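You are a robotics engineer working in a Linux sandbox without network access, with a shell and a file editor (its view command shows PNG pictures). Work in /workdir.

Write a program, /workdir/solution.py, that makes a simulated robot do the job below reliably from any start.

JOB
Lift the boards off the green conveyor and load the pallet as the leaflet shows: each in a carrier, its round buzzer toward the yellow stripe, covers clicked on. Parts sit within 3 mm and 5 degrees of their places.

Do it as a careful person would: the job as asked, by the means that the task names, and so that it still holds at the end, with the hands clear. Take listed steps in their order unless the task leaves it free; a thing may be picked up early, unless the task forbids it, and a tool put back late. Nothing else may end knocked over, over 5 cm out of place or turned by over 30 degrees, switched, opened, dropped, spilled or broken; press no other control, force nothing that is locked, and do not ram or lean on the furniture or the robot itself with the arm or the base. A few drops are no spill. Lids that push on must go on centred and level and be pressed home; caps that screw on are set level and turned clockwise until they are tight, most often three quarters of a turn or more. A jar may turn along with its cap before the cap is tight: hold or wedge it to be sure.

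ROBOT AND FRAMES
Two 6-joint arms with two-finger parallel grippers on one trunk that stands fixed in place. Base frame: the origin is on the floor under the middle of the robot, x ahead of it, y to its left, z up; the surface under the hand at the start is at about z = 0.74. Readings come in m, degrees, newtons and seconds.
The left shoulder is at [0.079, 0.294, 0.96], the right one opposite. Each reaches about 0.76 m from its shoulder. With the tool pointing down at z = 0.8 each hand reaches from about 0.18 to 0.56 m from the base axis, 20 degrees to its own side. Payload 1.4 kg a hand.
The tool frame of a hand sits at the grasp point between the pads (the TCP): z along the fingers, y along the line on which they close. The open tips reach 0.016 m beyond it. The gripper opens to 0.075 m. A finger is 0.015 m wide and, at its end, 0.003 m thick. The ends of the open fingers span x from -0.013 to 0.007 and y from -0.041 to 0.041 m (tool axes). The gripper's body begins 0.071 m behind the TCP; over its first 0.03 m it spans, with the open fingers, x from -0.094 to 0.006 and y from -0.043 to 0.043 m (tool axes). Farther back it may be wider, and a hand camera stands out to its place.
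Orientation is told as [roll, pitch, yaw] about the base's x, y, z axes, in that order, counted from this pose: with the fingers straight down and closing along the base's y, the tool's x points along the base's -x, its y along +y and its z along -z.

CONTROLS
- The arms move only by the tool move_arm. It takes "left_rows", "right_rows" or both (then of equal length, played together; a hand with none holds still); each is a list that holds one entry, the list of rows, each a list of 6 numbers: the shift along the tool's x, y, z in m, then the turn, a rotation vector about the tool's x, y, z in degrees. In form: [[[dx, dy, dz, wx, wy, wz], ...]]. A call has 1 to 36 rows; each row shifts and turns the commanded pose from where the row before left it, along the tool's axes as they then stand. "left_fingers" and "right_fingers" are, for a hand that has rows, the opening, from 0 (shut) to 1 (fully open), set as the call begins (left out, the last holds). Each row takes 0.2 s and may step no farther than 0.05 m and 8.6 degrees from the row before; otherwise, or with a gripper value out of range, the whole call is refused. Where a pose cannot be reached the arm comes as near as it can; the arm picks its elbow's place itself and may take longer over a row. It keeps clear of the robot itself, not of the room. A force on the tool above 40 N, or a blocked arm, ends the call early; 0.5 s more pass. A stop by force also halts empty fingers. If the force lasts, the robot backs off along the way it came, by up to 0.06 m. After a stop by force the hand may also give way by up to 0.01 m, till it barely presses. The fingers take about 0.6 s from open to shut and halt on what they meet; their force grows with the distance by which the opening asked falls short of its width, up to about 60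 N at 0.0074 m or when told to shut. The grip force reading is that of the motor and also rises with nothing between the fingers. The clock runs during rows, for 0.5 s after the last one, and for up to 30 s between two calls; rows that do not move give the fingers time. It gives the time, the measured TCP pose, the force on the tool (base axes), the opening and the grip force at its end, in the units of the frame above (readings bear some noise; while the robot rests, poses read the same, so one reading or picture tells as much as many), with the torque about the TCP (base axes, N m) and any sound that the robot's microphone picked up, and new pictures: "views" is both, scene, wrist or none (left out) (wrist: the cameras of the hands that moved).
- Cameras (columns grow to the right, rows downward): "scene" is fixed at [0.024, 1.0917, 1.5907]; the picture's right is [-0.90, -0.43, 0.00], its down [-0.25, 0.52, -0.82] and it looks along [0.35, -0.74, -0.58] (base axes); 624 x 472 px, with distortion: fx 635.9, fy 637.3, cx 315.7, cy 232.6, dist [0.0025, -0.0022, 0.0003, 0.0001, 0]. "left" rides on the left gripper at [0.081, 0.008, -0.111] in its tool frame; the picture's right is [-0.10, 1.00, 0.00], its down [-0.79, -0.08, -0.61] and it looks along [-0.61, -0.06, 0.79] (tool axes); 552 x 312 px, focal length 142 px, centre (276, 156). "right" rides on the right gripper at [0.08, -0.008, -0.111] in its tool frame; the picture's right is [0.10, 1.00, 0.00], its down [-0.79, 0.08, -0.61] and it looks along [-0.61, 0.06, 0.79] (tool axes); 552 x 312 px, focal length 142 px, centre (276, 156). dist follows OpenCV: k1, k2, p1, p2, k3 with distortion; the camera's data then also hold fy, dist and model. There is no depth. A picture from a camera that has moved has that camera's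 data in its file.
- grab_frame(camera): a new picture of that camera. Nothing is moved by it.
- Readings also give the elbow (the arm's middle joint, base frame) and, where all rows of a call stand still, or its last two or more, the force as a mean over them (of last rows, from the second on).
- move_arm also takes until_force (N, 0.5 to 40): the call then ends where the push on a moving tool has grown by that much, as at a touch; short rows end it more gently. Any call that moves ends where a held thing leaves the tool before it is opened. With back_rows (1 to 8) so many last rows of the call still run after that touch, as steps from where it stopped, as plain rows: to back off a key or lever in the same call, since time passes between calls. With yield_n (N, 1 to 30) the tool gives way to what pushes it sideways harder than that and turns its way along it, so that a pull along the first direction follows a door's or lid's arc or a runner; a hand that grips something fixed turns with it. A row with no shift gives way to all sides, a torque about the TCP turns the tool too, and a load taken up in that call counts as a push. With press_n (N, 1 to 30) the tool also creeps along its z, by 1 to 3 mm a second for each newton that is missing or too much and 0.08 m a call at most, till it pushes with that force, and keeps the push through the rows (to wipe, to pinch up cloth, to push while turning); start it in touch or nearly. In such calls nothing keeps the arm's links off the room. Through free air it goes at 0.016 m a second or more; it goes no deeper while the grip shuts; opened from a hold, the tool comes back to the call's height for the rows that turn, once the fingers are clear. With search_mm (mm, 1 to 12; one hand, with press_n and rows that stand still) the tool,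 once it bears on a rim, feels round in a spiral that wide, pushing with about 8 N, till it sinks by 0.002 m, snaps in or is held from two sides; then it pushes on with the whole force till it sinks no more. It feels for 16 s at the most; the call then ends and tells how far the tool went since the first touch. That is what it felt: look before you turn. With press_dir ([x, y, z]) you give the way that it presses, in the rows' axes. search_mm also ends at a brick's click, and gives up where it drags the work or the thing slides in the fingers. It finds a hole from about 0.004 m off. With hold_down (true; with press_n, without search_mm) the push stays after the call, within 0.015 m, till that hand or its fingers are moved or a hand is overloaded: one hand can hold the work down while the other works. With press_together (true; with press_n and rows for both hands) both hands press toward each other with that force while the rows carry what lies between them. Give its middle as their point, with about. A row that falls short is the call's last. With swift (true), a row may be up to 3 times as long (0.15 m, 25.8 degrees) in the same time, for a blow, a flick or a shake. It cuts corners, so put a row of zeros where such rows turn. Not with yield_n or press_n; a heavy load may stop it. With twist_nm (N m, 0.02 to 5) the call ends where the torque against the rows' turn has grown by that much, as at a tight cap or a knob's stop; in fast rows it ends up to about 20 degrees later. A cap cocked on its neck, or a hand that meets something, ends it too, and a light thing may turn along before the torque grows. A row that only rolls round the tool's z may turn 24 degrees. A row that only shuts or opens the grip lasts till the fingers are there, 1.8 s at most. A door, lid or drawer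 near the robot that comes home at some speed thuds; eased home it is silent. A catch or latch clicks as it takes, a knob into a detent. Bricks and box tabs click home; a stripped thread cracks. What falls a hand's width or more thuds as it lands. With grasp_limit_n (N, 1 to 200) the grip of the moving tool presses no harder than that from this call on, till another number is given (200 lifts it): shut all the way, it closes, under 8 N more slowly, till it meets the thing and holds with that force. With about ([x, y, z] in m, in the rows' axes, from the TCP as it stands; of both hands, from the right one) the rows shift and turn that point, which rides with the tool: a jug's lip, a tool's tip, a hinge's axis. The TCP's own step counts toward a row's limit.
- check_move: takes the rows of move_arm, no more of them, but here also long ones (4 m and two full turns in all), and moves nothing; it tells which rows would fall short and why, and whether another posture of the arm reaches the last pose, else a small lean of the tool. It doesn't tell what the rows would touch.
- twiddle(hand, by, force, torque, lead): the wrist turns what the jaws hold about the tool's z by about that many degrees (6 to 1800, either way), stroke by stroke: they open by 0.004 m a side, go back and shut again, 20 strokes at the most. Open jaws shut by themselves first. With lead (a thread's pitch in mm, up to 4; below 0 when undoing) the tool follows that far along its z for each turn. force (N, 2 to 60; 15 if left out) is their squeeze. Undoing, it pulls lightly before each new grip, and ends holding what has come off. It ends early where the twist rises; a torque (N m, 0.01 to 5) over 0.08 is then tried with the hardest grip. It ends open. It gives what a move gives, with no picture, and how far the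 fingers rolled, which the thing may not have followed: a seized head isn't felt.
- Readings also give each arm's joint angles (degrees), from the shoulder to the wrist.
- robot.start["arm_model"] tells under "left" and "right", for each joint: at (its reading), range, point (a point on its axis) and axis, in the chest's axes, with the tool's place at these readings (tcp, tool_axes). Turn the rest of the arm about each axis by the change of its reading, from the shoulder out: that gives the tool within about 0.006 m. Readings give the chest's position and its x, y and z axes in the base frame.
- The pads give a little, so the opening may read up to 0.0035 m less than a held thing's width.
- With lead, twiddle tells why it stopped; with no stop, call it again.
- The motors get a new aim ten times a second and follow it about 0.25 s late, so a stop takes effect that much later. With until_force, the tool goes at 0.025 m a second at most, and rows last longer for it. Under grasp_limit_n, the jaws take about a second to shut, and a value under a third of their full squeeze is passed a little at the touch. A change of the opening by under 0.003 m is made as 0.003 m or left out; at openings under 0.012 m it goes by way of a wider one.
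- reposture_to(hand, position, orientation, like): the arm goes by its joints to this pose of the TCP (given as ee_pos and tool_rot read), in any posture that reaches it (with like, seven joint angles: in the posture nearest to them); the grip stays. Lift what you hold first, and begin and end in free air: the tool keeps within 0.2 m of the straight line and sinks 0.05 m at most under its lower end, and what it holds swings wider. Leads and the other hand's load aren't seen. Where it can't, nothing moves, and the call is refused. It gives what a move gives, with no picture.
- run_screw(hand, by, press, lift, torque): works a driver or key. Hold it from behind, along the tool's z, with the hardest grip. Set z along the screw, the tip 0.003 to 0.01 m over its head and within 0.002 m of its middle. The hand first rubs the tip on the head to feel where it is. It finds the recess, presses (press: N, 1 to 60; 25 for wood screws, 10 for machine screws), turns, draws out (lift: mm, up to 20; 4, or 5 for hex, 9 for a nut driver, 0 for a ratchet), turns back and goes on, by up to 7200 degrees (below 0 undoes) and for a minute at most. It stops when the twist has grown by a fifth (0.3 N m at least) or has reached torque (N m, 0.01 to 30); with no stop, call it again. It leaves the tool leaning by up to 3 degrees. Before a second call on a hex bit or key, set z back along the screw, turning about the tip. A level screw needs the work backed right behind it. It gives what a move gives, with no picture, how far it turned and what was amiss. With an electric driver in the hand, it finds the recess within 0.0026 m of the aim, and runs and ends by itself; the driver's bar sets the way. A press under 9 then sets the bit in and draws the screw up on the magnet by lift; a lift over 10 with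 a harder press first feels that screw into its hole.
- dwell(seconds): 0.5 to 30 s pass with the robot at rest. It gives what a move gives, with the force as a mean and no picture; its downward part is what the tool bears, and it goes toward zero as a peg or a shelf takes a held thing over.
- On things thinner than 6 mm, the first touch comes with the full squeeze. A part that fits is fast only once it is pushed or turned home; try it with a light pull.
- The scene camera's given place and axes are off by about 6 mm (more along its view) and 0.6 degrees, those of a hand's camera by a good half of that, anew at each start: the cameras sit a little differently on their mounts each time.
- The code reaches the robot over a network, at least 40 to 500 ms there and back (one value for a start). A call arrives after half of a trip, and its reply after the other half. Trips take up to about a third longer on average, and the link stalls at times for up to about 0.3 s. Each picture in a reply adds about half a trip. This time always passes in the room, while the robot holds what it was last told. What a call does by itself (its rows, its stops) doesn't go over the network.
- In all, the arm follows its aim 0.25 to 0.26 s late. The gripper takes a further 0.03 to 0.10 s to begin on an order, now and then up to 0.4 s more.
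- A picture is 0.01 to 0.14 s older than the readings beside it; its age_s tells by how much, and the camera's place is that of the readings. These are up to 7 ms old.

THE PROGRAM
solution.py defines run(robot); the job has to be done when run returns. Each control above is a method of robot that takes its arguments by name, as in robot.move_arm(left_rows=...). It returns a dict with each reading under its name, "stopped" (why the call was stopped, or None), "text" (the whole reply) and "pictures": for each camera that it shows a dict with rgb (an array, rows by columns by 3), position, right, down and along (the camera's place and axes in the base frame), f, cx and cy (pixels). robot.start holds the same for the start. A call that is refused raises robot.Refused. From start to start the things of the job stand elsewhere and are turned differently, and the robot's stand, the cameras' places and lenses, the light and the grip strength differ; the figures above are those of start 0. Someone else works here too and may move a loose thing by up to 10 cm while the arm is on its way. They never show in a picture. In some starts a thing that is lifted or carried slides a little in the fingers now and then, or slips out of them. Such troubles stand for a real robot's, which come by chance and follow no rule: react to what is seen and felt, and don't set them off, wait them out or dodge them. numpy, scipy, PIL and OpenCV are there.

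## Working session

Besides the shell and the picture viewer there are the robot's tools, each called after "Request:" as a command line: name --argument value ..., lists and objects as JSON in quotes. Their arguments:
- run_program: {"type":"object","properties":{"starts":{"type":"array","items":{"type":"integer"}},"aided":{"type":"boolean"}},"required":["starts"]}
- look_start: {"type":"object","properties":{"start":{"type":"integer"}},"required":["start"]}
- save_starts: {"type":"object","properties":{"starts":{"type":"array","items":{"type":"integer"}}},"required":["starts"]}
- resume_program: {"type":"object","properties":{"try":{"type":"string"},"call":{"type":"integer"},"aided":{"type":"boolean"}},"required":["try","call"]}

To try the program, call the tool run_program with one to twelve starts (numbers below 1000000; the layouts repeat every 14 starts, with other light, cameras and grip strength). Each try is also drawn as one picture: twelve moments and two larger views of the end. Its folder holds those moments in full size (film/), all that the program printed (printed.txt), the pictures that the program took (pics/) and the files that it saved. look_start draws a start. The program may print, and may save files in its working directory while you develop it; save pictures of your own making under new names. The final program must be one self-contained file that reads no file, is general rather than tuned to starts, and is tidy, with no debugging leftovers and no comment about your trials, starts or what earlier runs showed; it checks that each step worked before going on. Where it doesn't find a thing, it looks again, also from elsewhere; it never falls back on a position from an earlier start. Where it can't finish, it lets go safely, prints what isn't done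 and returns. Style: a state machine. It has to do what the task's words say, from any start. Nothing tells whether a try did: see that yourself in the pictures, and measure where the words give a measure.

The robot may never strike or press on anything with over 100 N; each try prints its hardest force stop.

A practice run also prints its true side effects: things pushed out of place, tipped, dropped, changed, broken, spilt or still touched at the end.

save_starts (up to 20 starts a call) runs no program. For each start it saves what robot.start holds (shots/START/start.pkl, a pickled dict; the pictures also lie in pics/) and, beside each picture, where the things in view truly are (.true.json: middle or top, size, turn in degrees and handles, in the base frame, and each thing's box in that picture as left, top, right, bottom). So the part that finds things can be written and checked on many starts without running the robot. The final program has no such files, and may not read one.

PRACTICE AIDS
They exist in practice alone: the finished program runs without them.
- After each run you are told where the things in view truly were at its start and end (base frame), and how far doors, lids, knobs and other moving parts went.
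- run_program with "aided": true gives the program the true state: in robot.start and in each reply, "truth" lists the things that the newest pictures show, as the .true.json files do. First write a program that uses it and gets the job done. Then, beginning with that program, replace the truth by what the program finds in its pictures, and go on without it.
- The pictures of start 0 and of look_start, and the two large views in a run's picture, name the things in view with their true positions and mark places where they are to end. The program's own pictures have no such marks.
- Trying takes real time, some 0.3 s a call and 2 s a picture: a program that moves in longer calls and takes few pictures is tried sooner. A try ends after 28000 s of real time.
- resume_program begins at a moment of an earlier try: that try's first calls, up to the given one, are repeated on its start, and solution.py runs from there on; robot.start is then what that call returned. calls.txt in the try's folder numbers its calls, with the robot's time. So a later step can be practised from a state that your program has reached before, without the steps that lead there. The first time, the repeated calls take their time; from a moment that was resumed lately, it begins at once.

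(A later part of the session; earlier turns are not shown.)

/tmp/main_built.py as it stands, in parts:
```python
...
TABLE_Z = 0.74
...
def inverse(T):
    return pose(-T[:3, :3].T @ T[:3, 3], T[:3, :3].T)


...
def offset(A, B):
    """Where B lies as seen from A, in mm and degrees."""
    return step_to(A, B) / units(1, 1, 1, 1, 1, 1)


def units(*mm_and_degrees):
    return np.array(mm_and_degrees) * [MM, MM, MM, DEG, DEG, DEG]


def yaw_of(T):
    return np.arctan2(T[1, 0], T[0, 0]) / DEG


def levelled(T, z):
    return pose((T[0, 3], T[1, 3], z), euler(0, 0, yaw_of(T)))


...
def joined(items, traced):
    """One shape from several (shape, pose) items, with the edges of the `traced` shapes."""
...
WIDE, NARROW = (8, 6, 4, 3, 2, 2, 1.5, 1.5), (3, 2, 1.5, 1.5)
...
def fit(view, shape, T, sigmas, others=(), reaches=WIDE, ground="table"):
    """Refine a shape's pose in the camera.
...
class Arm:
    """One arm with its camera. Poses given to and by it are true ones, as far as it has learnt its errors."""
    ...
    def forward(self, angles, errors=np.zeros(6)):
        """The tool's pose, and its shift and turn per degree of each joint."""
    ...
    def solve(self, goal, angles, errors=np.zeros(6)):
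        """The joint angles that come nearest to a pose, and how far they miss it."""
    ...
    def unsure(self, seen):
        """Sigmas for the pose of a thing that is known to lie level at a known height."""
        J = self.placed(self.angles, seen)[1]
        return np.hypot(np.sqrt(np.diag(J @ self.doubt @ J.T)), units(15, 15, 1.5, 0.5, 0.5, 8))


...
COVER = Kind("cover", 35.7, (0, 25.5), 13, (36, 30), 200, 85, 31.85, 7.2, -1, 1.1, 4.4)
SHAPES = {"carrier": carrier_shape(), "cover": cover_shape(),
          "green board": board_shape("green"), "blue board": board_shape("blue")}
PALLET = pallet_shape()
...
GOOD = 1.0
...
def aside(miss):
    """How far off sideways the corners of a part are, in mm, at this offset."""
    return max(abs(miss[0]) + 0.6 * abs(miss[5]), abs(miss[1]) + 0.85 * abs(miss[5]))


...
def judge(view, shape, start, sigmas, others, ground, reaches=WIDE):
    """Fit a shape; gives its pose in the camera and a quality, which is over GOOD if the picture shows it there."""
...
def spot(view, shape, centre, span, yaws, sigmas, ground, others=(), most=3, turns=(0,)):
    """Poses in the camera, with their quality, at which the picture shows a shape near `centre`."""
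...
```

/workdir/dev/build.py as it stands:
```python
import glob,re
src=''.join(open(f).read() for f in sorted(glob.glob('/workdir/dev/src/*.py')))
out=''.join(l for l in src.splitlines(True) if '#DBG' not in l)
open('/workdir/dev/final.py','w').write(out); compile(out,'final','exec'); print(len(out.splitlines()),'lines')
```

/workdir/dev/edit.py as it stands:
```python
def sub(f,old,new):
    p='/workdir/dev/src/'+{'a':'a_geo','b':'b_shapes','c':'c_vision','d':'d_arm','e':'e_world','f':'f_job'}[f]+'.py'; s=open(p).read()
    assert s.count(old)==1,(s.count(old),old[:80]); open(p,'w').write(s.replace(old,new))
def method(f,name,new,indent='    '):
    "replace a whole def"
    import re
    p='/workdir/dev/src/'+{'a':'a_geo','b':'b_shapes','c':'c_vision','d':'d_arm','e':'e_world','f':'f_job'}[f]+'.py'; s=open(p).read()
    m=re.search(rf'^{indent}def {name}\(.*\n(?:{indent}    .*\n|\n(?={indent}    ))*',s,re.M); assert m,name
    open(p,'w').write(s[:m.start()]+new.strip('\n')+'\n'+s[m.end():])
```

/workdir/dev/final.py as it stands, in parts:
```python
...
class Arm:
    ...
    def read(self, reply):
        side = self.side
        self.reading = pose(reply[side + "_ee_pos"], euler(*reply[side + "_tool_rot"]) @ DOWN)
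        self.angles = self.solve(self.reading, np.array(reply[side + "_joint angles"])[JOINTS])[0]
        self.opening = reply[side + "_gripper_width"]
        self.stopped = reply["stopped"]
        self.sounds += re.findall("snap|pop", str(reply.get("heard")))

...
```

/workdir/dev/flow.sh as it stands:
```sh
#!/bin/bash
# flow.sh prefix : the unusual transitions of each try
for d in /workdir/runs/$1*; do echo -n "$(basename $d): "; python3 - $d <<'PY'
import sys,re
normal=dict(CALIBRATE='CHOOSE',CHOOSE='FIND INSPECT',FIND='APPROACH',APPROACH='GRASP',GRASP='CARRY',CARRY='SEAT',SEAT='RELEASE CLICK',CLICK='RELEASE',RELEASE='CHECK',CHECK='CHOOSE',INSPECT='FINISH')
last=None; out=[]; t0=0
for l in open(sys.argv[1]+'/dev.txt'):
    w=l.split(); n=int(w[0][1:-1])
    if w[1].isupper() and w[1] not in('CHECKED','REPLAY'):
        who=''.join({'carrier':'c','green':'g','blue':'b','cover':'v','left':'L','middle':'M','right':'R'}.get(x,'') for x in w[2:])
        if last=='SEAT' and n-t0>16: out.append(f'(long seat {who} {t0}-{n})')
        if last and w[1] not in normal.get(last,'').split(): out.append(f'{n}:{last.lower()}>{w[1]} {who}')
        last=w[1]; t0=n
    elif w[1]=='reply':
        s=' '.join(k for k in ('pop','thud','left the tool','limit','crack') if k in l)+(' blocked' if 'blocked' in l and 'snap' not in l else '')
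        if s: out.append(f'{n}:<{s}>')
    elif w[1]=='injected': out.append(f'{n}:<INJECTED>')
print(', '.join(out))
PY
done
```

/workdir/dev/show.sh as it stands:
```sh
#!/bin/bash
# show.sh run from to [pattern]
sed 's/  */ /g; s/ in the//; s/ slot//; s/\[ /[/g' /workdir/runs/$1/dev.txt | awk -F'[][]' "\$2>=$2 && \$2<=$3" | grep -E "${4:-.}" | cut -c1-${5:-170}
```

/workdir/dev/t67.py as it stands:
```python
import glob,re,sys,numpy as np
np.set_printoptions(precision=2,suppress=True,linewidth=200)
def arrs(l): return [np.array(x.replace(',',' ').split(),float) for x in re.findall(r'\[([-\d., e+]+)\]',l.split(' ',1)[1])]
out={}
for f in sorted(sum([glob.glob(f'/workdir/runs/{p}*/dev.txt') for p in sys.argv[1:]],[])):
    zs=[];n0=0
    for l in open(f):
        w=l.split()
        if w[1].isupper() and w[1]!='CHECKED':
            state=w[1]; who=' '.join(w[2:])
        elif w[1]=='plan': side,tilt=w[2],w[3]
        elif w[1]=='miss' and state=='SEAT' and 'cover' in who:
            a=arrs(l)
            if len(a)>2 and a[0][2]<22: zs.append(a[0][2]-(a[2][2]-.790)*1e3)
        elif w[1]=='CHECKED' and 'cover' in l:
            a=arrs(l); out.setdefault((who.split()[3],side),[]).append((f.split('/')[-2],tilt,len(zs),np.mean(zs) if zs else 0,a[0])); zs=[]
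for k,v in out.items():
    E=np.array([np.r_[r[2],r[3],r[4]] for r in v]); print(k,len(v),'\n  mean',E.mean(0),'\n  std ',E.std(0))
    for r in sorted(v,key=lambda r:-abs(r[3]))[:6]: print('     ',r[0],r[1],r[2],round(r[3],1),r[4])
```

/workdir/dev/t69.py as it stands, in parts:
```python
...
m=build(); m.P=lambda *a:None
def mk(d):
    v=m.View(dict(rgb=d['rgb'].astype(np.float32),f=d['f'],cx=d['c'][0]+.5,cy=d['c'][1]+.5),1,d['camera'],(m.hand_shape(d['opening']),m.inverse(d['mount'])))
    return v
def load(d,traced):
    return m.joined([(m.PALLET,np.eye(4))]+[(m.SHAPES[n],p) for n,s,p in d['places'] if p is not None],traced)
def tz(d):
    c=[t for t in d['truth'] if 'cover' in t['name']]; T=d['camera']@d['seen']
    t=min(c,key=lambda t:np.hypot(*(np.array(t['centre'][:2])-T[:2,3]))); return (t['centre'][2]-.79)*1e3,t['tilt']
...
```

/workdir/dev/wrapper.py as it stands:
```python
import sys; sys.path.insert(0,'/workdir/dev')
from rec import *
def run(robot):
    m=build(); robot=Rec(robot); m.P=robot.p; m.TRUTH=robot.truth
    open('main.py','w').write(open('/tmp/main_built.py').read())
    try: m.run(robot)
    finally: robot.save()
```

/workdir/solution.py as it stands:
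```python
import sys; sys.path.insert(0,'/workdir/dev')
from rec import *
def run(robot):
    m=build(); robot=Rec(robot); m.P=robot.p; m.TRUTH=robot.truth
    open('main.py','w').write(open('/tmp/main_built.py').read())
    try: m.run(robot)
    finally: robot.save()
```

View /tmp/a.png

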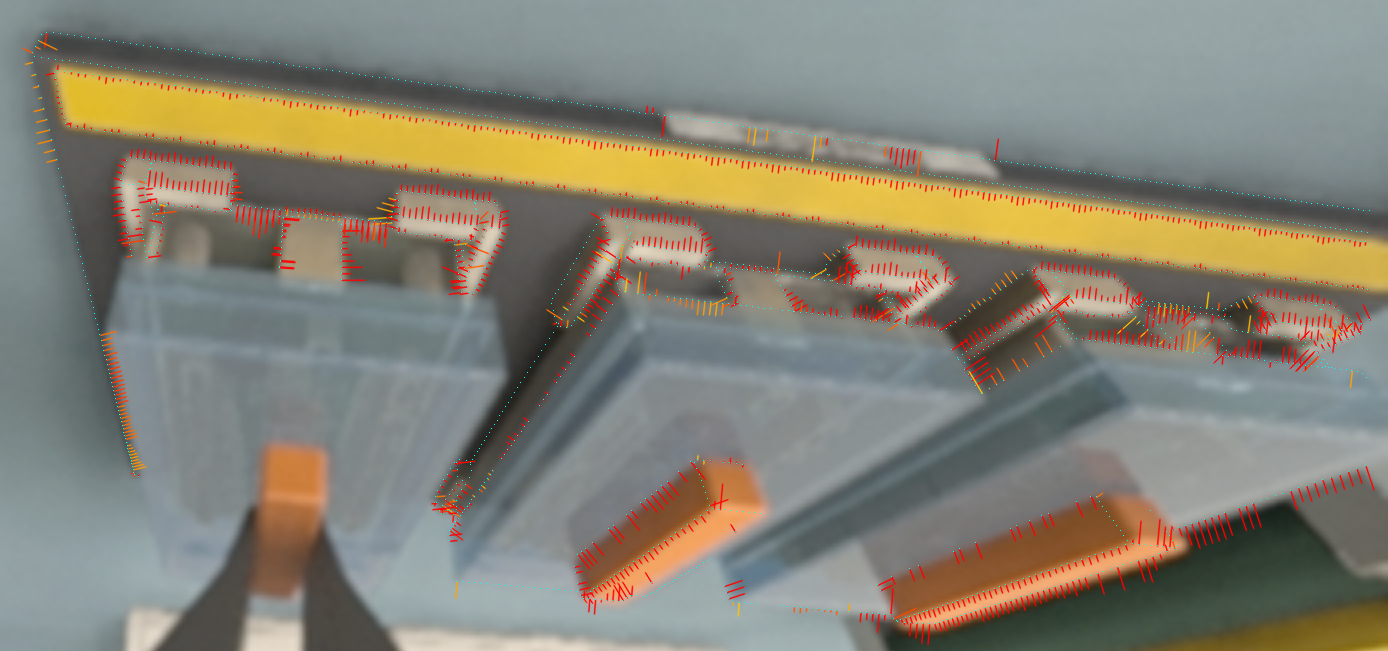

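```bash
cd /workdir/dev; cat > t71.py <<'EOF'
from t69 import *
import types
def truth_xy(d,T):
    c=[t for t in d['truth'] if 'cover' in t['name']]
    return np.array(min(c,key=lambda t:np.hypot(*(np.array(t['centre'][:2])-T[:2,3])))['centre'])
res={}
for run in sys.argv[1:]:
    D=pickle.load(open(f'/tmp/cov_{run}.pkl','rb'))
    start=pickle.load(open(f'/workdir/runs/{run}/log.pkl','rb'))[0][2]
    for slot in (1,-1):
        S=[d for d in D if d['slot']==slot]
        arm=m.Arm(types.SimpleNamespace(start=start),S[0]['side'])
        for d in S[1:9:2]+[S[-1]]:
            if d['side']!=arm.side: continue
            ang=arm.solve(d['camera']@m.inverse(d['mount']),arm.zero,d['errors'])[0]
            frozen=arm.forward(ang,S[0]['errors'])[0]@d['mount']
            v=mk(d); oth=[v.hand,(m.SHAPES['cover'],d['seen'])]; row=[]
            for fr in (0,1):
              st=m.inverse(frozen)@m.levelled(frozen@d['start'],.74) if fr else d['start']
              for traced in ((m.PALLET,m.SHAPES['carrier']),(m.PALLET,m.SHAPES['carrier'],m.SHAPES['cover'])):
                T,q=m.fit(v,load(d,traced),st,d['sig'],oth)
                cp=[p for n,s,p in d['places'] if n=='carrier' and s==slot][0]
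                seat=T@m.levelled(cp,m.COVER.seat*m.MM)
                if not row: C,qc=m.fit(v,m.SHAPES['cover'],d['seen'],m.units(4,1,4,.6,5,.8) if d['by']=='measure' else m.units(3,3,3,3,3,2),[v.hand,(load(d,traced),T)],m.WIDE[2:])
                o=m.offset(seat,C); o[2]-=tz(d)[0]
                row+=[np.r_[o[[0,2,4]],q]]
            res.setdefault((slot,d['by']),[]).append((run,d['call'],np.array(row)))
pickle.dump(res,open(f'/tmp/res_{sys.argv[1]}.pkl','wb'))
EOF
(python3 t71.py 030_start47 030_start45 030_start42 029_start39 029_start38 027_start26 &
python3 t71.py 030_start43 030_start44 030_start46 030_start48 029_start36 027_start20; wait)
cat > t72.py <<'EOF'
from dbg import *
R={}
for f in ('030_start47','030_start43'):
    for k,v in pickle.load(open(f'/tmp/res_{f}.pkl','rb')).items(): R.setdefault(k,[]).extend(v)
for k,v in R.items():
    A=np.array([r[2] for r in v]); print(k,len(A))
    for i in range(A.shape[1]): print('  ',i,'mean',A[:,i].mean(0),'std',A[:,i].std(0),'max z',A[:,i,1].max().round(2),A[:,i,1].min().round(2),'min q',A[:,i,3].min().round(2))
EOF
python3 t72.py
```

```text
(1, 'measure') 38
   0 mean [-1.45  0.22  0.11  0.82] std [1.65 0.36 0.42 0.03] max z 0.98 -0.62 min q 0.77
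   1 mean [-1.45  0.21  0.14  0.81] std [1.65 0.33 0.39 0.03] max z 0.76 -0.51 min q 0.76
   2 mean [-1.44  0.2   0.13  0.82] std [1.65 0.34 0.38 0.03] max z 0.87 -0.6 min q 0.77
   3 mean [-1.43  0.18  0.16  0.81] std [1.65 0.33 0.37 0.03] max z 0.81 -0.58 min q 0.75
(1, 'check') 19
   0 mean [ 0.2   0.17 -0.62  0.84] std [0.52 0.47 0.13 0.02] max z 0.84 -0.5 min q 0.8
   1 mean [ 0.2   0.17 -0.61  0.83] std [0.52 0.44 0.15 0.02] max z 0.83 -0.47 min q 0.8
   2 mean [ 0.22  0.1  -0.56  0.84] std [0.52 0.48 0.19 0.02] max z 0.84 -0.62 min q 0.81
   3 mean [ 0.21  0.13 -0.56  0.83] std [0.52 0.45 0.2  0.02] max z 0.91 -0.49 min q 0.81
(-1, 'measure') 42
   0 mean [-0.65  0.9   0.05  0.77] std [1.48 0.74 0.39 0.04] max z 3.34 -0.6 min q 0.69
   1 mean [-0.36  0.25  0.7   0.74] std [1.41 0.51 0.46 0.05] max z 1.64 -0.58 min q 0.6
   2 mean [-0.55  0.66  0.28  0.77] std [1.41 0.45 0.55 0.04] max z 1.56 -0.39 min q 0.7
   3 mean [-0.34  0.18  0.8   0.75] std [1.37 0.4  0.59 0.04] max z 1.16 -0.69 min q 0.66
(-1, 'check') 14
   0 mean [-0.1   1.16 -1.25  0.8 ] std [0.65 0.95 0.31 0.03] max z 3.06 0.19 min q 0.75
   1 mean [ 0.16  0.38 -0.57  0.77] std [0.59 0.6  0.26 0.03] max z 1.44 -0.52 min q 0.7
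   2 mean [ 0.    0.88 -0.94  0.81] std [0.62 0.85 0.22 0.03] max z 2.35 -0.31 min q 0.76
   3 mean [ 0.18  0.34 -0.42  0.78] std [0.58 0.64 0.21 0.03] max z 1.53 -0.74 min q 0.71
```

```bash
cd /workdir; bash dev/show.sh 030_start47 544 548; grep -h "pallet 0\.[0-6]" runs/02[6-9]*/dev.txt runs/030*/dev.txt | awk '{print $3}' | sort | uniq -c | awk '{printf "%s:%s ",$2,$1}'; echo; grep -H "pallet 0\.[0-5]" runs/02[6-9]*/dev.txt runs/030*/dev.txt | awk -F'[][]' '$2>20' | cut -c1-150 | head -20
```

```text
[544] pallet 0.67 [-1.6 0.3 1.79 -0.19 0.22 0.2 ]
[544] carrier 0.8 [0.3 -0.16 0.06]
[544] held 0.71 [-2.98 0.01 0.62 -0.16 0.46 -0.24]
[544] miss [-4.82 -0.75 10.82 -0.15 1.14 0.2 ] [-0.7 0. -2.4] ([0.468, -0.122, 0.795], 1.0, 5, [0.773, 0.818])
[545] to 9.3 [0.15 0.27 0.17 -0.14 -0.1 0.01] [0.25 -1.69 0.85 -1.52 0.54 0.61]
[546] pallet 0.65 [-0.38 -0.16 0.42 -0.1 0.04 -0.13]
[546] judge 0.56 0.85 [478.14 2.75 737.59 -0.55 -0.45 0.14]
[546] judge 0.33 0.55 [477.45 -99.99 739.94 -0.01 0.1 0.42]
[546] carrier 0.33 [0.72 0.08 -0.06]
[546] held 0.66 [-3.09 0.06 0.65 -0.23 0.31 -0.1 ]
[546] miss [-2.92 -9.4 11.97 0.31 0.24 0.58] [1.9 0.8 -0.7] ([0.47, -0.121, 0.794], 1.0, 4, [0.772, 0.816])
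[547] to 10.5 [-1.36 -8.24 0.3 -1.19 0.53 -0.36] [0.77 1.21 -0.99 -0.69 -0.09 1.06]
[548] pallet 0.61 [-1.91 -5.04 0.61 0.29 -0.04 0.19]
[548] judge 0.65 0.85 [475.02 -5.53 740.76 0.09 0.2 0.41]
[548] judge 0.33 0.58 [477.37 -102.37 737.95 -0.05 -0.06 0.32]
[548] carrier 0.65 [0.18 -0.19 0.05]
[548] held 0.72 [-2.9 0.06 0.54 -0.12 0.52 -0.17]
[548] miss [-1.3 1.01 9.18 -1.58 0.09 -0.77] [-3.3 -2.7 1.3] ([0.47, -0.12, 0.794], 0.0, 4, [0.772, 0.817])
0.05:2 0.08:2 0.09:1 0.11:1 0.12:2 0.13:6 0.14:2 0.15:2 0.16:1 0.17:1 0.18:3 0.19:1 0.21:2 0.22:3 0.25:1 0.29:2 0.31:1 0.33:2 0.43:1 0.48:1 0.5:2 0.51:2 0.52:1 0.53:1 0.56:2 0.57:2 0.58:2 0.59:3 0.6:2 0.61:1 0.62:2 0.63:9 0.64:18 0.65:25 0.66:20 0.67:26 0.68:12 0.69:10 
runs/027_start14/dev.txt:[199]     pallet 0.08 [-2.16  1.07  1.09 -0.18  0.04 -0.16]
runs/027_start18/dev.txt:[205]     pallet 0.21 [ 2.23 -3.39 -0.08  0.25  0.03  0.49]
runs/027_start18/dev.txt:[207]     pallet 0.08 [ 2.77  0.19 -1.48  0.22  0.02 -0.76]
runs/027_start20/dev.txt:[125]     pallet 0.33 [ 4.99  2.16  0.22 -0.21 -0.05 -0.91]
runs/027_start20/dev.txt:[235]     pallet 0.21 [ 1.21  4.2  -3.9   0.2  -0.28  1.21]
runs/027_start22/dev.txt:[237]     pallet 0.59 [-0.54  0.26 -0.87 -0.04  0.18 -0.13]
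runs/027_start22/dev.txt:[283]     pallet 0.52 [ 3.34 -6.24  1.07 -0.31  0.03  0.69]
runs/029_start32/dev.txt:[251]     pallet 0.13 [ 1.9   2.11 -1.44 -0.02 -0.08 -0.08]
runs/029_start34/dev.txt:[264]     pallet 0.31 [-1.47  3.61 -1.36  0.11  0.01 -0.07]
runs/029_start36/dev.txt:[283]     pallet 0.18 [ 0.5   6.    0.02 -0.07  0.06  2.38]
runs/029_start38/dev.txt:[105]     pallet 0.43 [-5.01 -2.93  1.62 -0.29  1.19 -0.25]
runs/029_start38/dev.txt:[231]     pallet 0.17 [ 2.79 -1.56 -1.1  -0.33 -0.34  0.92]
runs/030_start32/dev.txt:[183]     pallet 0.13 [ 0.02  2.62 -1.1   0.18 -0.03  0.15]
runs/030_start42/dev.txt:[210]     pallet 0.05 [ 2.36 -2.18 -1.72 -0.16 -0.13 -0.02]
runs/030_start46/dev.txt:[221]     pallet 0.12 [ 0.28  0.02  0.03 -0.13  0.03 -1.08]
runs/030_start48/dev.txt:[262]     pallet 0.33 [-1.25  4.77 -0.79  0.28 -0.28 -0.02]
```

```bash
cd /workdir/dev; python3 - <<'EOF'
from edit import sub
sub('f','''return joined([(PALLET, np.eye(4)), *parts], (PALLET, SHAPES["carrier"]))''','''return joined([(PALLET, np.eye(4)), *parts], (PALLET, SHAPES["carrier"], SHAPES["cover"]))''')
sub('f','''        load, start = self.load(), inverse(view.camera) @ self.pallet
        seen, share = fit(view, load, start, self.arm.unsure(start), [view.hand, *others])
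        P('    pallet', round(share, 2), offset(start, seen)) #DBG
        if share < 0.65:
            yaws = yaw_of(self.pallet) + np.arange(-32, 33, 8)
            found = spot(view, load, levelled(self.pallet, TABLE_Z), 0.15, yaws, self.arm.unsure, "table", others, 2)
            if not found:
                return None
            seen = max(found, key=lambda item: item[1])[0]
''','''        load, start, unsure = self.load(), inverse(view.camera) @ self.pallet, self.arm.unsure
        seen, share = fit(view, load, start, unsure(start), [view.hand, *others])
        P('    pallet', round(share, 2), offset(start, seen)) #DBG
        if share < 0.65:
            yaws = yaw_of(self.pallet) + np.arange(-32, 33, 8)
            found = spot(view, load, levelled(self.pallet, TABLE_Z), 0.15, yaws, unsure, "table", others, 2)
            starts = [inverse(view.camera) @ levelled(view.camera @ T, TABLE_Z) for T, _ in [(seen, share), *found]]
            seen, quality = max((judge(view, load, T, unsure(T), others, "table") for T in starts), key=lambda item: item[1])
            if quality <= GOOD:
                return None
''')
sub('f','''if height < 0 and miss[2] < kind.low and aside(miss) < 3.5 + caught:''','''if height < 0 and miss[2] < kind.low + 0.4 * caught and aside(miss) < 3.5 + caught:''')
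EOF
cp wrapper.py ../solution.py
```

```text
(no output)
```

Request:
run_program --starts '[47,26,20,39,36,45,22,18]' --aided true

```text
start 47: the program ran to its end; ended at 538 s after 274 calls; force stops 0; side effects: none; picture: runs/031_start47/film.png
truly, at the start (base frame, m): board pallet middle [0.461, -0.018, 0.751], turned -89.0 degrees; aluminium board carrier middle [0.459, -0.244, 0.753], turned -102.0 degrees; aluminium board carrier middle [0.532, -0.345, 0.753], turned -92.0 degrees; aluminium board carrier middle [0.46, -0.465, 0.753], turned -104.0 degrees; green controller board middle [0.521, 0.364, 0.805], turned -84.0 degrees; blue controller board middle [0.516, 0.486, 0.805], turned -99.0 degrees; green controller board middle [0.512, 0.26, 0.805], turned -90.0 degrees; transit cover middle [0.61, 0.121, 0.758], turned -98.0 degrees; transit cover middle [0.61, 0.012, 0.758], turned -105.0 degrees; transit cover middle [0.609, -0.146, 0.758], turned -95.0 degrees
truly, at the end (base frame, m): board pallet middle [0.461, -0.018, 0.751], turned -89.0 degrees; aluminium board carrier middle [0.466, -0.018, 0.766], turned -89.0 degrees; aluminium board carrier middle [0.463, 0.087, 0.766], turned -89.0 degrees; aluminium board carrier middle [0.468, -0.122, 0.766], turned -89.0 degrees; green controller board middle [0.468, -0.123, 0.781], turned -89.0 degrees; blue controller board middle [0.467, -0.019, 0.781], turned -89.0 degrees; green controller board middle [0.464, 0.088, 0.781], turned -89.0 degrees; transit cover middle [0.463, 0.087, 0.79], turned -89.0 degrees; transit cover middle [0.466, -0.018, 0.79], turned -90.0 degrees; transit cover middle [0.468, -0.122, 0.79], turned -89.0 degrees

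start 26: the program ran to its end; ended at 482 s after 303 calls; force stops 0; side effects: none; picture: runs/031_start26/film.png
truly, at the start (base frame, m): board pallet middle [0.431, -0.02, 0.751], turned -99.0 degrees; aluminium board carrier middle [0.603, -0.227, 0.753], turned -89.0 degrees; aluminium board carrier middle [0.421, -0.3, 0.753], turned -69.0 degrees; aluminium board carrier middle [0.593, -0.372, 0.753], turned -100.0 degrees; green controller board middle [0.53, 0.369, 0.805], turned -82.0 degrees; blue controller board middle [0.52, 0.465, 0.805], turned -97.0 degrees; green controller board middle [0.508, 0.28, 0.805], turned -91.0 degrees; transit cover middle [0.598, 0.113, 0.758], turned -96.0 degrees; transit cover middle [0.61, -0.017, 0.758], turned -89.0 degrees; transit cover middle [0.597, -0.12, 0.758], turned -89.0 degrees
truly, at the end (base frame, m): board pallet middle [0.431, -0.019, 0.751], turned -99.0 degrees; aluminium board carrier middle [0.436, -0.019, 0.766], turned -99.0 degrees; aluminium board carrier middle [0.452, 0.083, 0.766], turned -99.0 degrees; aluminium board carrier middle [0.419, -0.124, 0.766], turned -99.0 degrees; green controller board middle [0.42, -0.125, 0.781], turned -99.0 degrees; blue controller board middle [0.436, -0.02, 0.781], turned -99.0 degrees; green controller board middle [0.452, 0.082, 0.781], turned -99.0 degrees; transit cover middle [0.452, 0.083, 0.79], turned -99.0 degrees; transit cover middle [0.436, -0.019, 0.79], turned -99.0 degrees; transit cover middle [0.419, -0.124, 0.79], turned -99.0 degrees
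The blue board for the middle slot doesn't sit right; taking it again.

start 20: the program ran to its end; ended at 492 s after 284 calls; force stops 0; side effects: none; picture: runs/031_start20/film.png
truly, at the start (base frame, m): board pallet middle [0.434, 0.032, 0.751], turned -100.0 degrees; aluminium board carrier middle [0.591, -0.227, 0.753], turned -60.0 degrees; aluminium board carrier middle [0.429, -0.233, 0.753], turned -89.0 degrees; aluminium board carrier middle [0.428, -0.343, 0.753], turned -126.0 degrees; green controller board middle [0.51, 0.369, 0.805], turned -81.0 degrees; blue controller board middle [0.512, 0.489, 0.805], turned -96.0 degrees; green controller board middle [0.522, 0.284, 0.805], turned -91.0 degrees; transit cover middle [0.601, 0.092, 0.758], turned -81.0 degrees; transit cover middle [0.608, -0.006, 0.758], turned -89.0 degrees; transit cover middle [0.611, -0.106, 0.758], turned -89.0 degrees
truly, at the end (base frame, m): board pallet middle [0.434, 0.032, 0.751], turned -100.0 degrees; aluminium board carrier middle [0.42, -0.071, 0.766], turned -100.0 degrees; aluminium board carrier middle [0.456, 0.133, 0.766], turned -100.0 degrees; aluminium board carrier middle [0.438, 0.032, 0.766], turned -100.0 degrees; green controller board middle [0.42, -0.072, 0.781], turned -100.0 degrees; blue controller board middle [0.438, 0.031, 0.781], turned -99.0 degrees; green controller board middle [0.456, 0.132, 0.781], turned -100.0 degrees; transit cover middle [0.456, 0.133, 0.79], turned -100.0 degrees; transit cover middle [0.438, 0.032, 0.79], turned -99.0 degrees; transit cover middle [0.42, -0.071, 0.79], turned -100.0 degrees
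The green board for the right slot doesn't sit right; taking it again.

start 39: the program ran to its end; ended at 529 s after 290 calls; force stops 0; side effects: none; picture: runs/031_start39/film.png
truly, at the start (base frame, m): board pallet middle [0.429, 0.033, 0.751], turned -95.0 degrees; aluminium board carrier middle [0.408, -0.236, 0.753], turned -126.0 degrees; aluminium board carrier middle [0.581, -0.288, 0.753], turned -59.0 degrees; aluminium board carrier middle [0.426, -0.491, 0.753], turned -77.0 degrees; green controller board middle [0.529, 0.367, 0.805], turned -89.0 degrees; blue controller board middle [0.52, 0.496, 0.805], turned -103.0 degrees; green controller board middle [0.52, 0.275, 0.805], turned -93.0 degrees; transit cover middle [0.604, 0.131, 0.758], turned -90.0 degrees; transit cover middle [0.613, -0.018, 0.758], turned -84.0 degrees; transit cover middle [0.591, -0.119, 0.758], turned -96.0 degrees
truly, at the end (base frame, m): board pallet middle [0.429, 0.033, 0.751], turned -95.0 degrees; aluminium board carrier middle [0.441, 0.136, 0.766], turned -95.0 degrees; aluminium board carrier middle [0.434, 0.034, 0.766], turned -95.0 degrees; aluminium board carrier middle [0.424, -0.07, 0.766], turned -95.0 degrees; green controller board middle [0.424, -0.07, 0.781], turned -95.0 degrees; blue controller board middle [0.434, 0.033, 0.781], turned -95.0 degrees; green controller board middle [0.44, 0.135, 0.781], turned -95.0 degrees; transit cover middle [0.441, 0.136, 0.79], turned -95.0 degrees; transit cover middle [0.434, 0.034, 0.79], turned -95.0 degrees; transit cover middle [0.424, -0.07, 0.79], turned -95.0 degrees
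The blue board for the middle slot doesn't sit right; taking it again.

start 36: the program ran to its end; ended at 467 s after 294 calls; force stops 0; side effects: none; picture: runs/031_start36/film.png
truly, at the start (base frame, m): board pallet middle [0.43, 0.021, 0.751], turned -105.0 degrees; aluminium board carrier middle [0.485, -0.241, 0.753], turned -90.0 degrees; aluminium board carrier middle [0.52, -0.344, 0.753], turned -104.0 degrees; aluminium board carrier middle [0.482, -0.489, 0.753], turned -119.0 degrees; green controller board middle [0.521, 0.366, 0.805], turned -80.0 degrees; blue controller board middle [0.514, 0.476, 0.805], turned -89.0 degrees; green controller board middle [0.52, 0.275, 0.805], turned -93.0 degrees; transit cover middle [0.61, 0.095, 0.758], turned -90.0 degrees; transit cover middle [0.61, -0.007, 0.758], turned -89.0 degrees; transit cover middle [0.608, -0.114, 0.758], turned -87.0 degrees
truly, at the end (base frame, m): board pallet middle [0.43, 0.021, 0.751], turned -105.0 degrees; aluminium board carrier middle [0.46, 0.121, 0.766], turned -105.0 degrees; aluminium board carrier middle [0.433, 0.021, 0.766], turned -105.0 degrees; aluminium board carrier middle [0.406, -0.08, 0.766], turned -105.0 degrees; green controller board middle [0.407, -0.08, 0.781], turned -104.0 degrees; blue controller board middle [0.434, 0.02, 0.781], turned -105.0 degrees; green controller board middle [0.461, 0.121, 0.781], turned -105.0 degrees; transit cover middle [0.46, 0.121, 0.79], turned -105.0 degrees; transit cover middle [0.433, 0.021, 0.79], turned -105.0 degrees; transit cover middle [0.406, -0.08, 0.79], turned -105.0 degrees
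The green board for the left slot doesn't sit right; taking it again.

start 45: the program ran to its end; ended at 435 s after 265 calls; force stops 0; side effects: none; picture: runs/031_start45/film.png
truly, at the start (base frame, m): board pallet middle [0.408, 0.0, 0.751], turned -85.0 degrees; aluminium board carrier middle [0.461, -0.255, 0.753], turned -88.0 degrees; aluminium board carrier middle [0.529, -0.347, 0.753], turned -82.0 degrees; aluminium board carrier middle [0.387, -0.392, 0.753], turned -57.0 degrees; green controller board middle [0.523, 0.368, 0.805], turned -85.0 degrees; blue controller board middle [0.522, 0.512, 0.805], turned -97.0 degrees; green controller board middle [0.534, 0.274, 0.805], turned -93.0 degrees; transit cover middle [0.596, 0.157, 0.758], turned -96.0 degrees; transit cover middle [0.612, 0.016, 0.758], turned -66.0 degrees; transit cover middle [0.584, -0.118, 0.758], turned -105.0 degrees
truly, at the end (base frame, m): board pallet middle [0.408, 0.0, 0.751], turned -85.0 degrees; aluminium board carrier middle [0.413, 0.0, 0.766], turned -85.0 degrees; aluminium board carrier middle [0.421, -0.104, 0.766], turned -85.0 degrees; aluminium board carrier middle [0.403, 0.104, 0.766], turned -85.0 degrees; green controller board middle [0.421, -0.105, 0.781], turned -85.0 degrees; blue controller board middle [0.412, -0.001, 0.781], turned -85.0 degrees; green controller board middle [0.402, 0.103, 0.781], turned -85.0 degrees; transit cover middle [0.403, 0.104, 0.79], turned -86.0 degrees; transit cover middle [0.413, 0.0, 0.79], turned -85.0 degrees; transit cover middle [0.421, -0.104, 0.79], turned -85.0 degrees
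The green board for the left slot doesn't sit right; taking it again.

start 22: the program ran to its end; ended at 572 s after 324 calls; force stops 0; side effects: none; picture: runs/031_start22/film.png
truly, at the start (base frame, m): board pallet middle [0.43, 0.021, 0.751], turned -105.0 degrees; aluminium board carrier middle [0.485, -0.241, 0.753], turned -90.0 degrees; aluminium board carrier middle [0.52, -0.344, 0.753], turned -104.0 degrees; aluminium board carrier middle [0.482, -0.489, 0.753], turned -119.0 degrees; green controller board middle [0.521, 0.366, 0.805], turned -80.0 degrees; blue controller board middle [0.514, 0.476, 0.805], turned -89.0 degrees; green controller board middle [0.52, 0.275, 0.805], turned -93.0 degrees; transit cover middle [0.61, 0.095, 0.758], turned -90.0 degrees; transit cover middle [0.61, -0.007, 0.758], turned -89.0 degrees; transit cover middle [0.608, -0.114, 0.758], turned -87.0 degrees
truly, at the end (base frame, m): board pallet middle [0.429, 0.021, 0.751], turned -105.0 degrees; aluminium board carrier middle [0.461, 0.12, 0.766], turned -105.0 degrees; aluminium board carrier middle [0.434, 0.02, 0.766], turned -105.0 degrees; aluminium board carrier middle [0.406, -0.08, 0.766], turned -105.0 degrees; green controller board middle [0.406, -0.08, 0.781], turned -105.0 degrees; blue controller board middle [0.434, 0.02, 0.781], turned -105.0 degrees; green controller board middle [0.462, 0.12, 0.781], turned -105.0 degrees; transit cover middle [0.461, 0.12, 0.79], turned -105.0 degrees; transit cover middle [0.434, 0.02, 0.79], turned -105.0 degrees; transit cover middle [0.406, -0.08, 0.79], turned -105.0 degrees
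The green board for the left slot doesn't sit right; taking it again.
The cover for the middle slot has slipped.
Looking for the cover for the middle slot.
Looking for the cover for the middle slot.

start 18: the program ran to its end; ended at 469 s after 255 calls; force stops 0; side effects: none; picture: runs/031_start18/film.png
truly, at the start (base frame, m): board pallet middle [0.413, -0.017, 0.751], turned -93.0 degrees; aluminium board carrier middle [0.535, -0.24, 0.753], turned -94.0 degrees; aluminium board carrier middle [0.541, -0.344, 0.753], turned -91.0 degrees; aluminium board carrier middle [0.433, -0.464, 0.753], turned -94.0 degrees; green controller board middle [0.521, 0.369, 0.805], turned -80.0 degrees; blue controller board middle [0.517, 0.493, 0.805], turned -105.0 degrees; green controller board middle [0.511, 0.28, 0.805], turned -91.0 degrees; transit cover middle [0.59, 0.092, 0.758], turned -80.0 degrees; transit cover middle [0.6, -0.013, 0.758], turned -92.0 degrees; transit cover middle [0.568, -0.113, 0.758], turned -83.0 degrees
truly, at the end (base frame, m): board pallet middle [0.413, -0.017, 0.751], turned -93.0 degrees; aluminium board carrier middle [0.417, -0.017, 0.766], turned -94.0 degrees; aluminium board carrier middle [0.423, 0.086, 0.766], turned -93.0 degrees; aluminium board carrier middle [0.41, -0.121, 0.766], turned -93.0 degrees; green controller board middle [0.409, -0.122, 0.781], turned -93.0 degrees; blue controller board middle [0.416, -0.017, 0.781], turned -93.0 degrees; green controller board middle [0.422, 0.085, 0.781], turned -93.0 degrees; transit cover middle [0.423, 0.086, 0.79], turned -93.0 degrees; transit cover middle [0.417, -0.017, 0.79], turned -94.0 degrees; transit cover middle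 [0.41, -0.121, 0.79], turned -93.0 degrees
```

```bash
cd /workdir; bash dev/flow.sh 031 | cut -c1-400; python3 dev/t67.py 031 | grep -A2 "^("; for f in runs/02[0-9]*/dev.txt runs/03*/dev.txt; do grep -B3 "left the tool" $f | grep -E "left the tool|CARRY|SEAT|SET_DOWN" | tr '\n' ' ' | sed "s/reply STOP stopped//g; s/the held thing left the tool; the commanded pose is now the measured one/|/g; s/  */ /g; s/for the //g; s/ slot//g" | sed "s#^#$(echo $f | cut -d/ -f2) #"; grep -q "left the tool" $f && echo; done
```

```text
031_start18: 43:choose>HAND_ON cL, 43:hand_on>FIND cL, 47:approach>APPROACH cL
031_start20: 43:choose>HAND_ON cL, 43:hand_on>APPROACH cL, 134:check>APPROACH gR, 141:grasp>DRAG gR, 144:drag>RELEASE gR
031_start22: 41:choose>HAND_ON cL, 41:hand_on>APPROACH cL, 175:check>APPROACH gL, 181:grasp>DRAG gL, 184:drag>RELEASE gL, 199:<left the tool>, 199:carry>RECOVER vM, 201:recover>SEEK vM, 203:seek>APPROACH vM, 214:grasp>SEEK vM, 216:seek>APPROACH vM, (long seat vR 294-316)
031_start26: 41:choose>HAND_ON cL, 41:hand_on>APPROACH cL, 156:check>APPROACH bM, 163:grasp>DRAG bM, 166:drag>RELEASE bM, (long seat vL 244-270)
031_start36: 41:choose>HAND_ON cL, 41:hand_on>APPROACH cL, 187:check>APPROACH gL, 193:grasp>DRAG gL, 196:drag>RELEASE gL
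031_start39: 41:choose>HAND_ON cL, 41:hand_on>APPROACH cL, 158:check>APPROACH bM, 165:grasp>DRAG bM, 168:drag>RELEASE bM
031_start45: 41:choose>HAND_ON cL, 41:hand_on>FIND cL, 140:approach>APPROACH gL, 161:check>APPROACH gL, 167:grasp>DRAG gL, 170:drag>RELEASE gL
031_start47: 43:choose>HAND_ON cL, 43:hand_on>FIND cL, 152:approach>CLEAR gL, 158:clear>APPROACH gL
('middle', 'right') 6 
  mean [ 5.67  0.75 -0.7   0.23  0.56 -0.28 -0.43  0.2 ] 
  std  [1.25 0.3  0.84 0.65 0.32 0.24 0.15 0.24]
--
('left', 'left') 8 
  mean [ 6.88  0.31 -0.63 -0.22  0.22 -0.58 -0.56 -0.22] 
  std  [2.47 0.17 0.4  0.42 0.34 0.23 0.1  0.14]
--
('right', 'right') 8 
  mean [ 6.25  0.23 -1.15  0.03  0.8  -1.2   0.03 -0.01] 
  std  [2.33 0.5  0.51 0.76 0.7  0.28 0.25 0.19]
--
('middle', 'left') 2 
  mean [ 5.5   0.36  0.27 -0.18  0.18 -0.36 -0.39 -0.19] 
  std  [0.5  0.06 0.02 1.44 0.18 0.26 0.12 0.  ]
021_start1 [30] CARRY carrier in the left [32] in row 6 (right hand): | 
021_start5 [28] CARRY carrier in the left [30] in row 9 (right hand): | [294] CARRY cover in the right [295] in row 7 (right hand): | 
022_start2 [303] CARRY cover in the middle [305] in row 13 (right hand): | 
024_start10 [27] CARRY carrier in the middle [29] in row 5 (right hand): | 
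024_start3 [57] CARRY carrier in the left [59] in row 9 (right hand): | [125] CARRY carrier in the right [126] in row 6 (right hand): | 
024_start7 [360] SET_DOWN green board in the left [362] in row 8 (left hand): | 
025_start16 [179] CARRY green board in the left [180] in row 7 (left hand): | 
025_start21 [111] CARRY carrier in the right [113] in row 5 (right hand): | 
025_start24 [74] CARRY carrier in the right [75] in row 7 (right hand): | 
027_start17 [29] CARRY carrier in the middle [30] in row 6 (right hand): | [40] CARRY carrier in the middle [42] in row 8 (right hand): | 
027_start22 [27] CARRY carrier in the middle [29] in row 7 (right hand): | [75] CARRY carrier in the left [77] in row 4 (left hand): | 
029_start30 [98] CARRY carrier right [100] in row 11 (right hand): | 
030_start42 [100] CARRY green board right [102] in row 5 (left hand): | 
030_start44 [27] CARRY carrier middle [28] in row 6 (right hand): | 
030_start46 [27] CARRY carrier middle [28] in row 7 (right hand): | [61] CARRY carrier left [63] in row 5 (right hand): | 
030_start47 [511] CARRY cover right [513] in row 1 (right hand): | 
030_start49 [27] CARRY carrier middle [28] in row 6 (right hand): | 
031_start22 [198] CARRY cover middle [199] in row 8 (right hand): | 
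```

```bash
cd /workdir; python3 dev/build.py; cp dev/final.py solution.py; python3 /tmp/unused.py; wc -l solution.py; grep -nE "DBG|TRUTH|truth|open\(|pickle|\bP\(|start [0-9]|trial|earlier run" solution.py; awk 'length>130' solution.py | wc -l; grep -n -A6 -- "-- the job" solution.py; python3 -c "import ast;ast.parse(open('solution.py').read())"; md5sum solution.py
```

```text
1454 lines
never read: ['_', '__init__', '__str__', 'approach', 'calibrate', 'check', 'choose', 'click', 'drag', 'find', 'finish', 'grasp', 'hand_on', 'inspect', 'recover', 'release', 'seek', 'set_down']
undefined: []
125 0
1454 solution.py
0
864:# ---------------------------------------------------------------- the job
865-
866-class State(Enum):
867-    CALIBRATE = auto()
868-    CHOOSE = auto()
869-    HAND_ON = auto()
870-    FIND = auto()
df702463891760b24ad19cd120767ddf  solution.py
```

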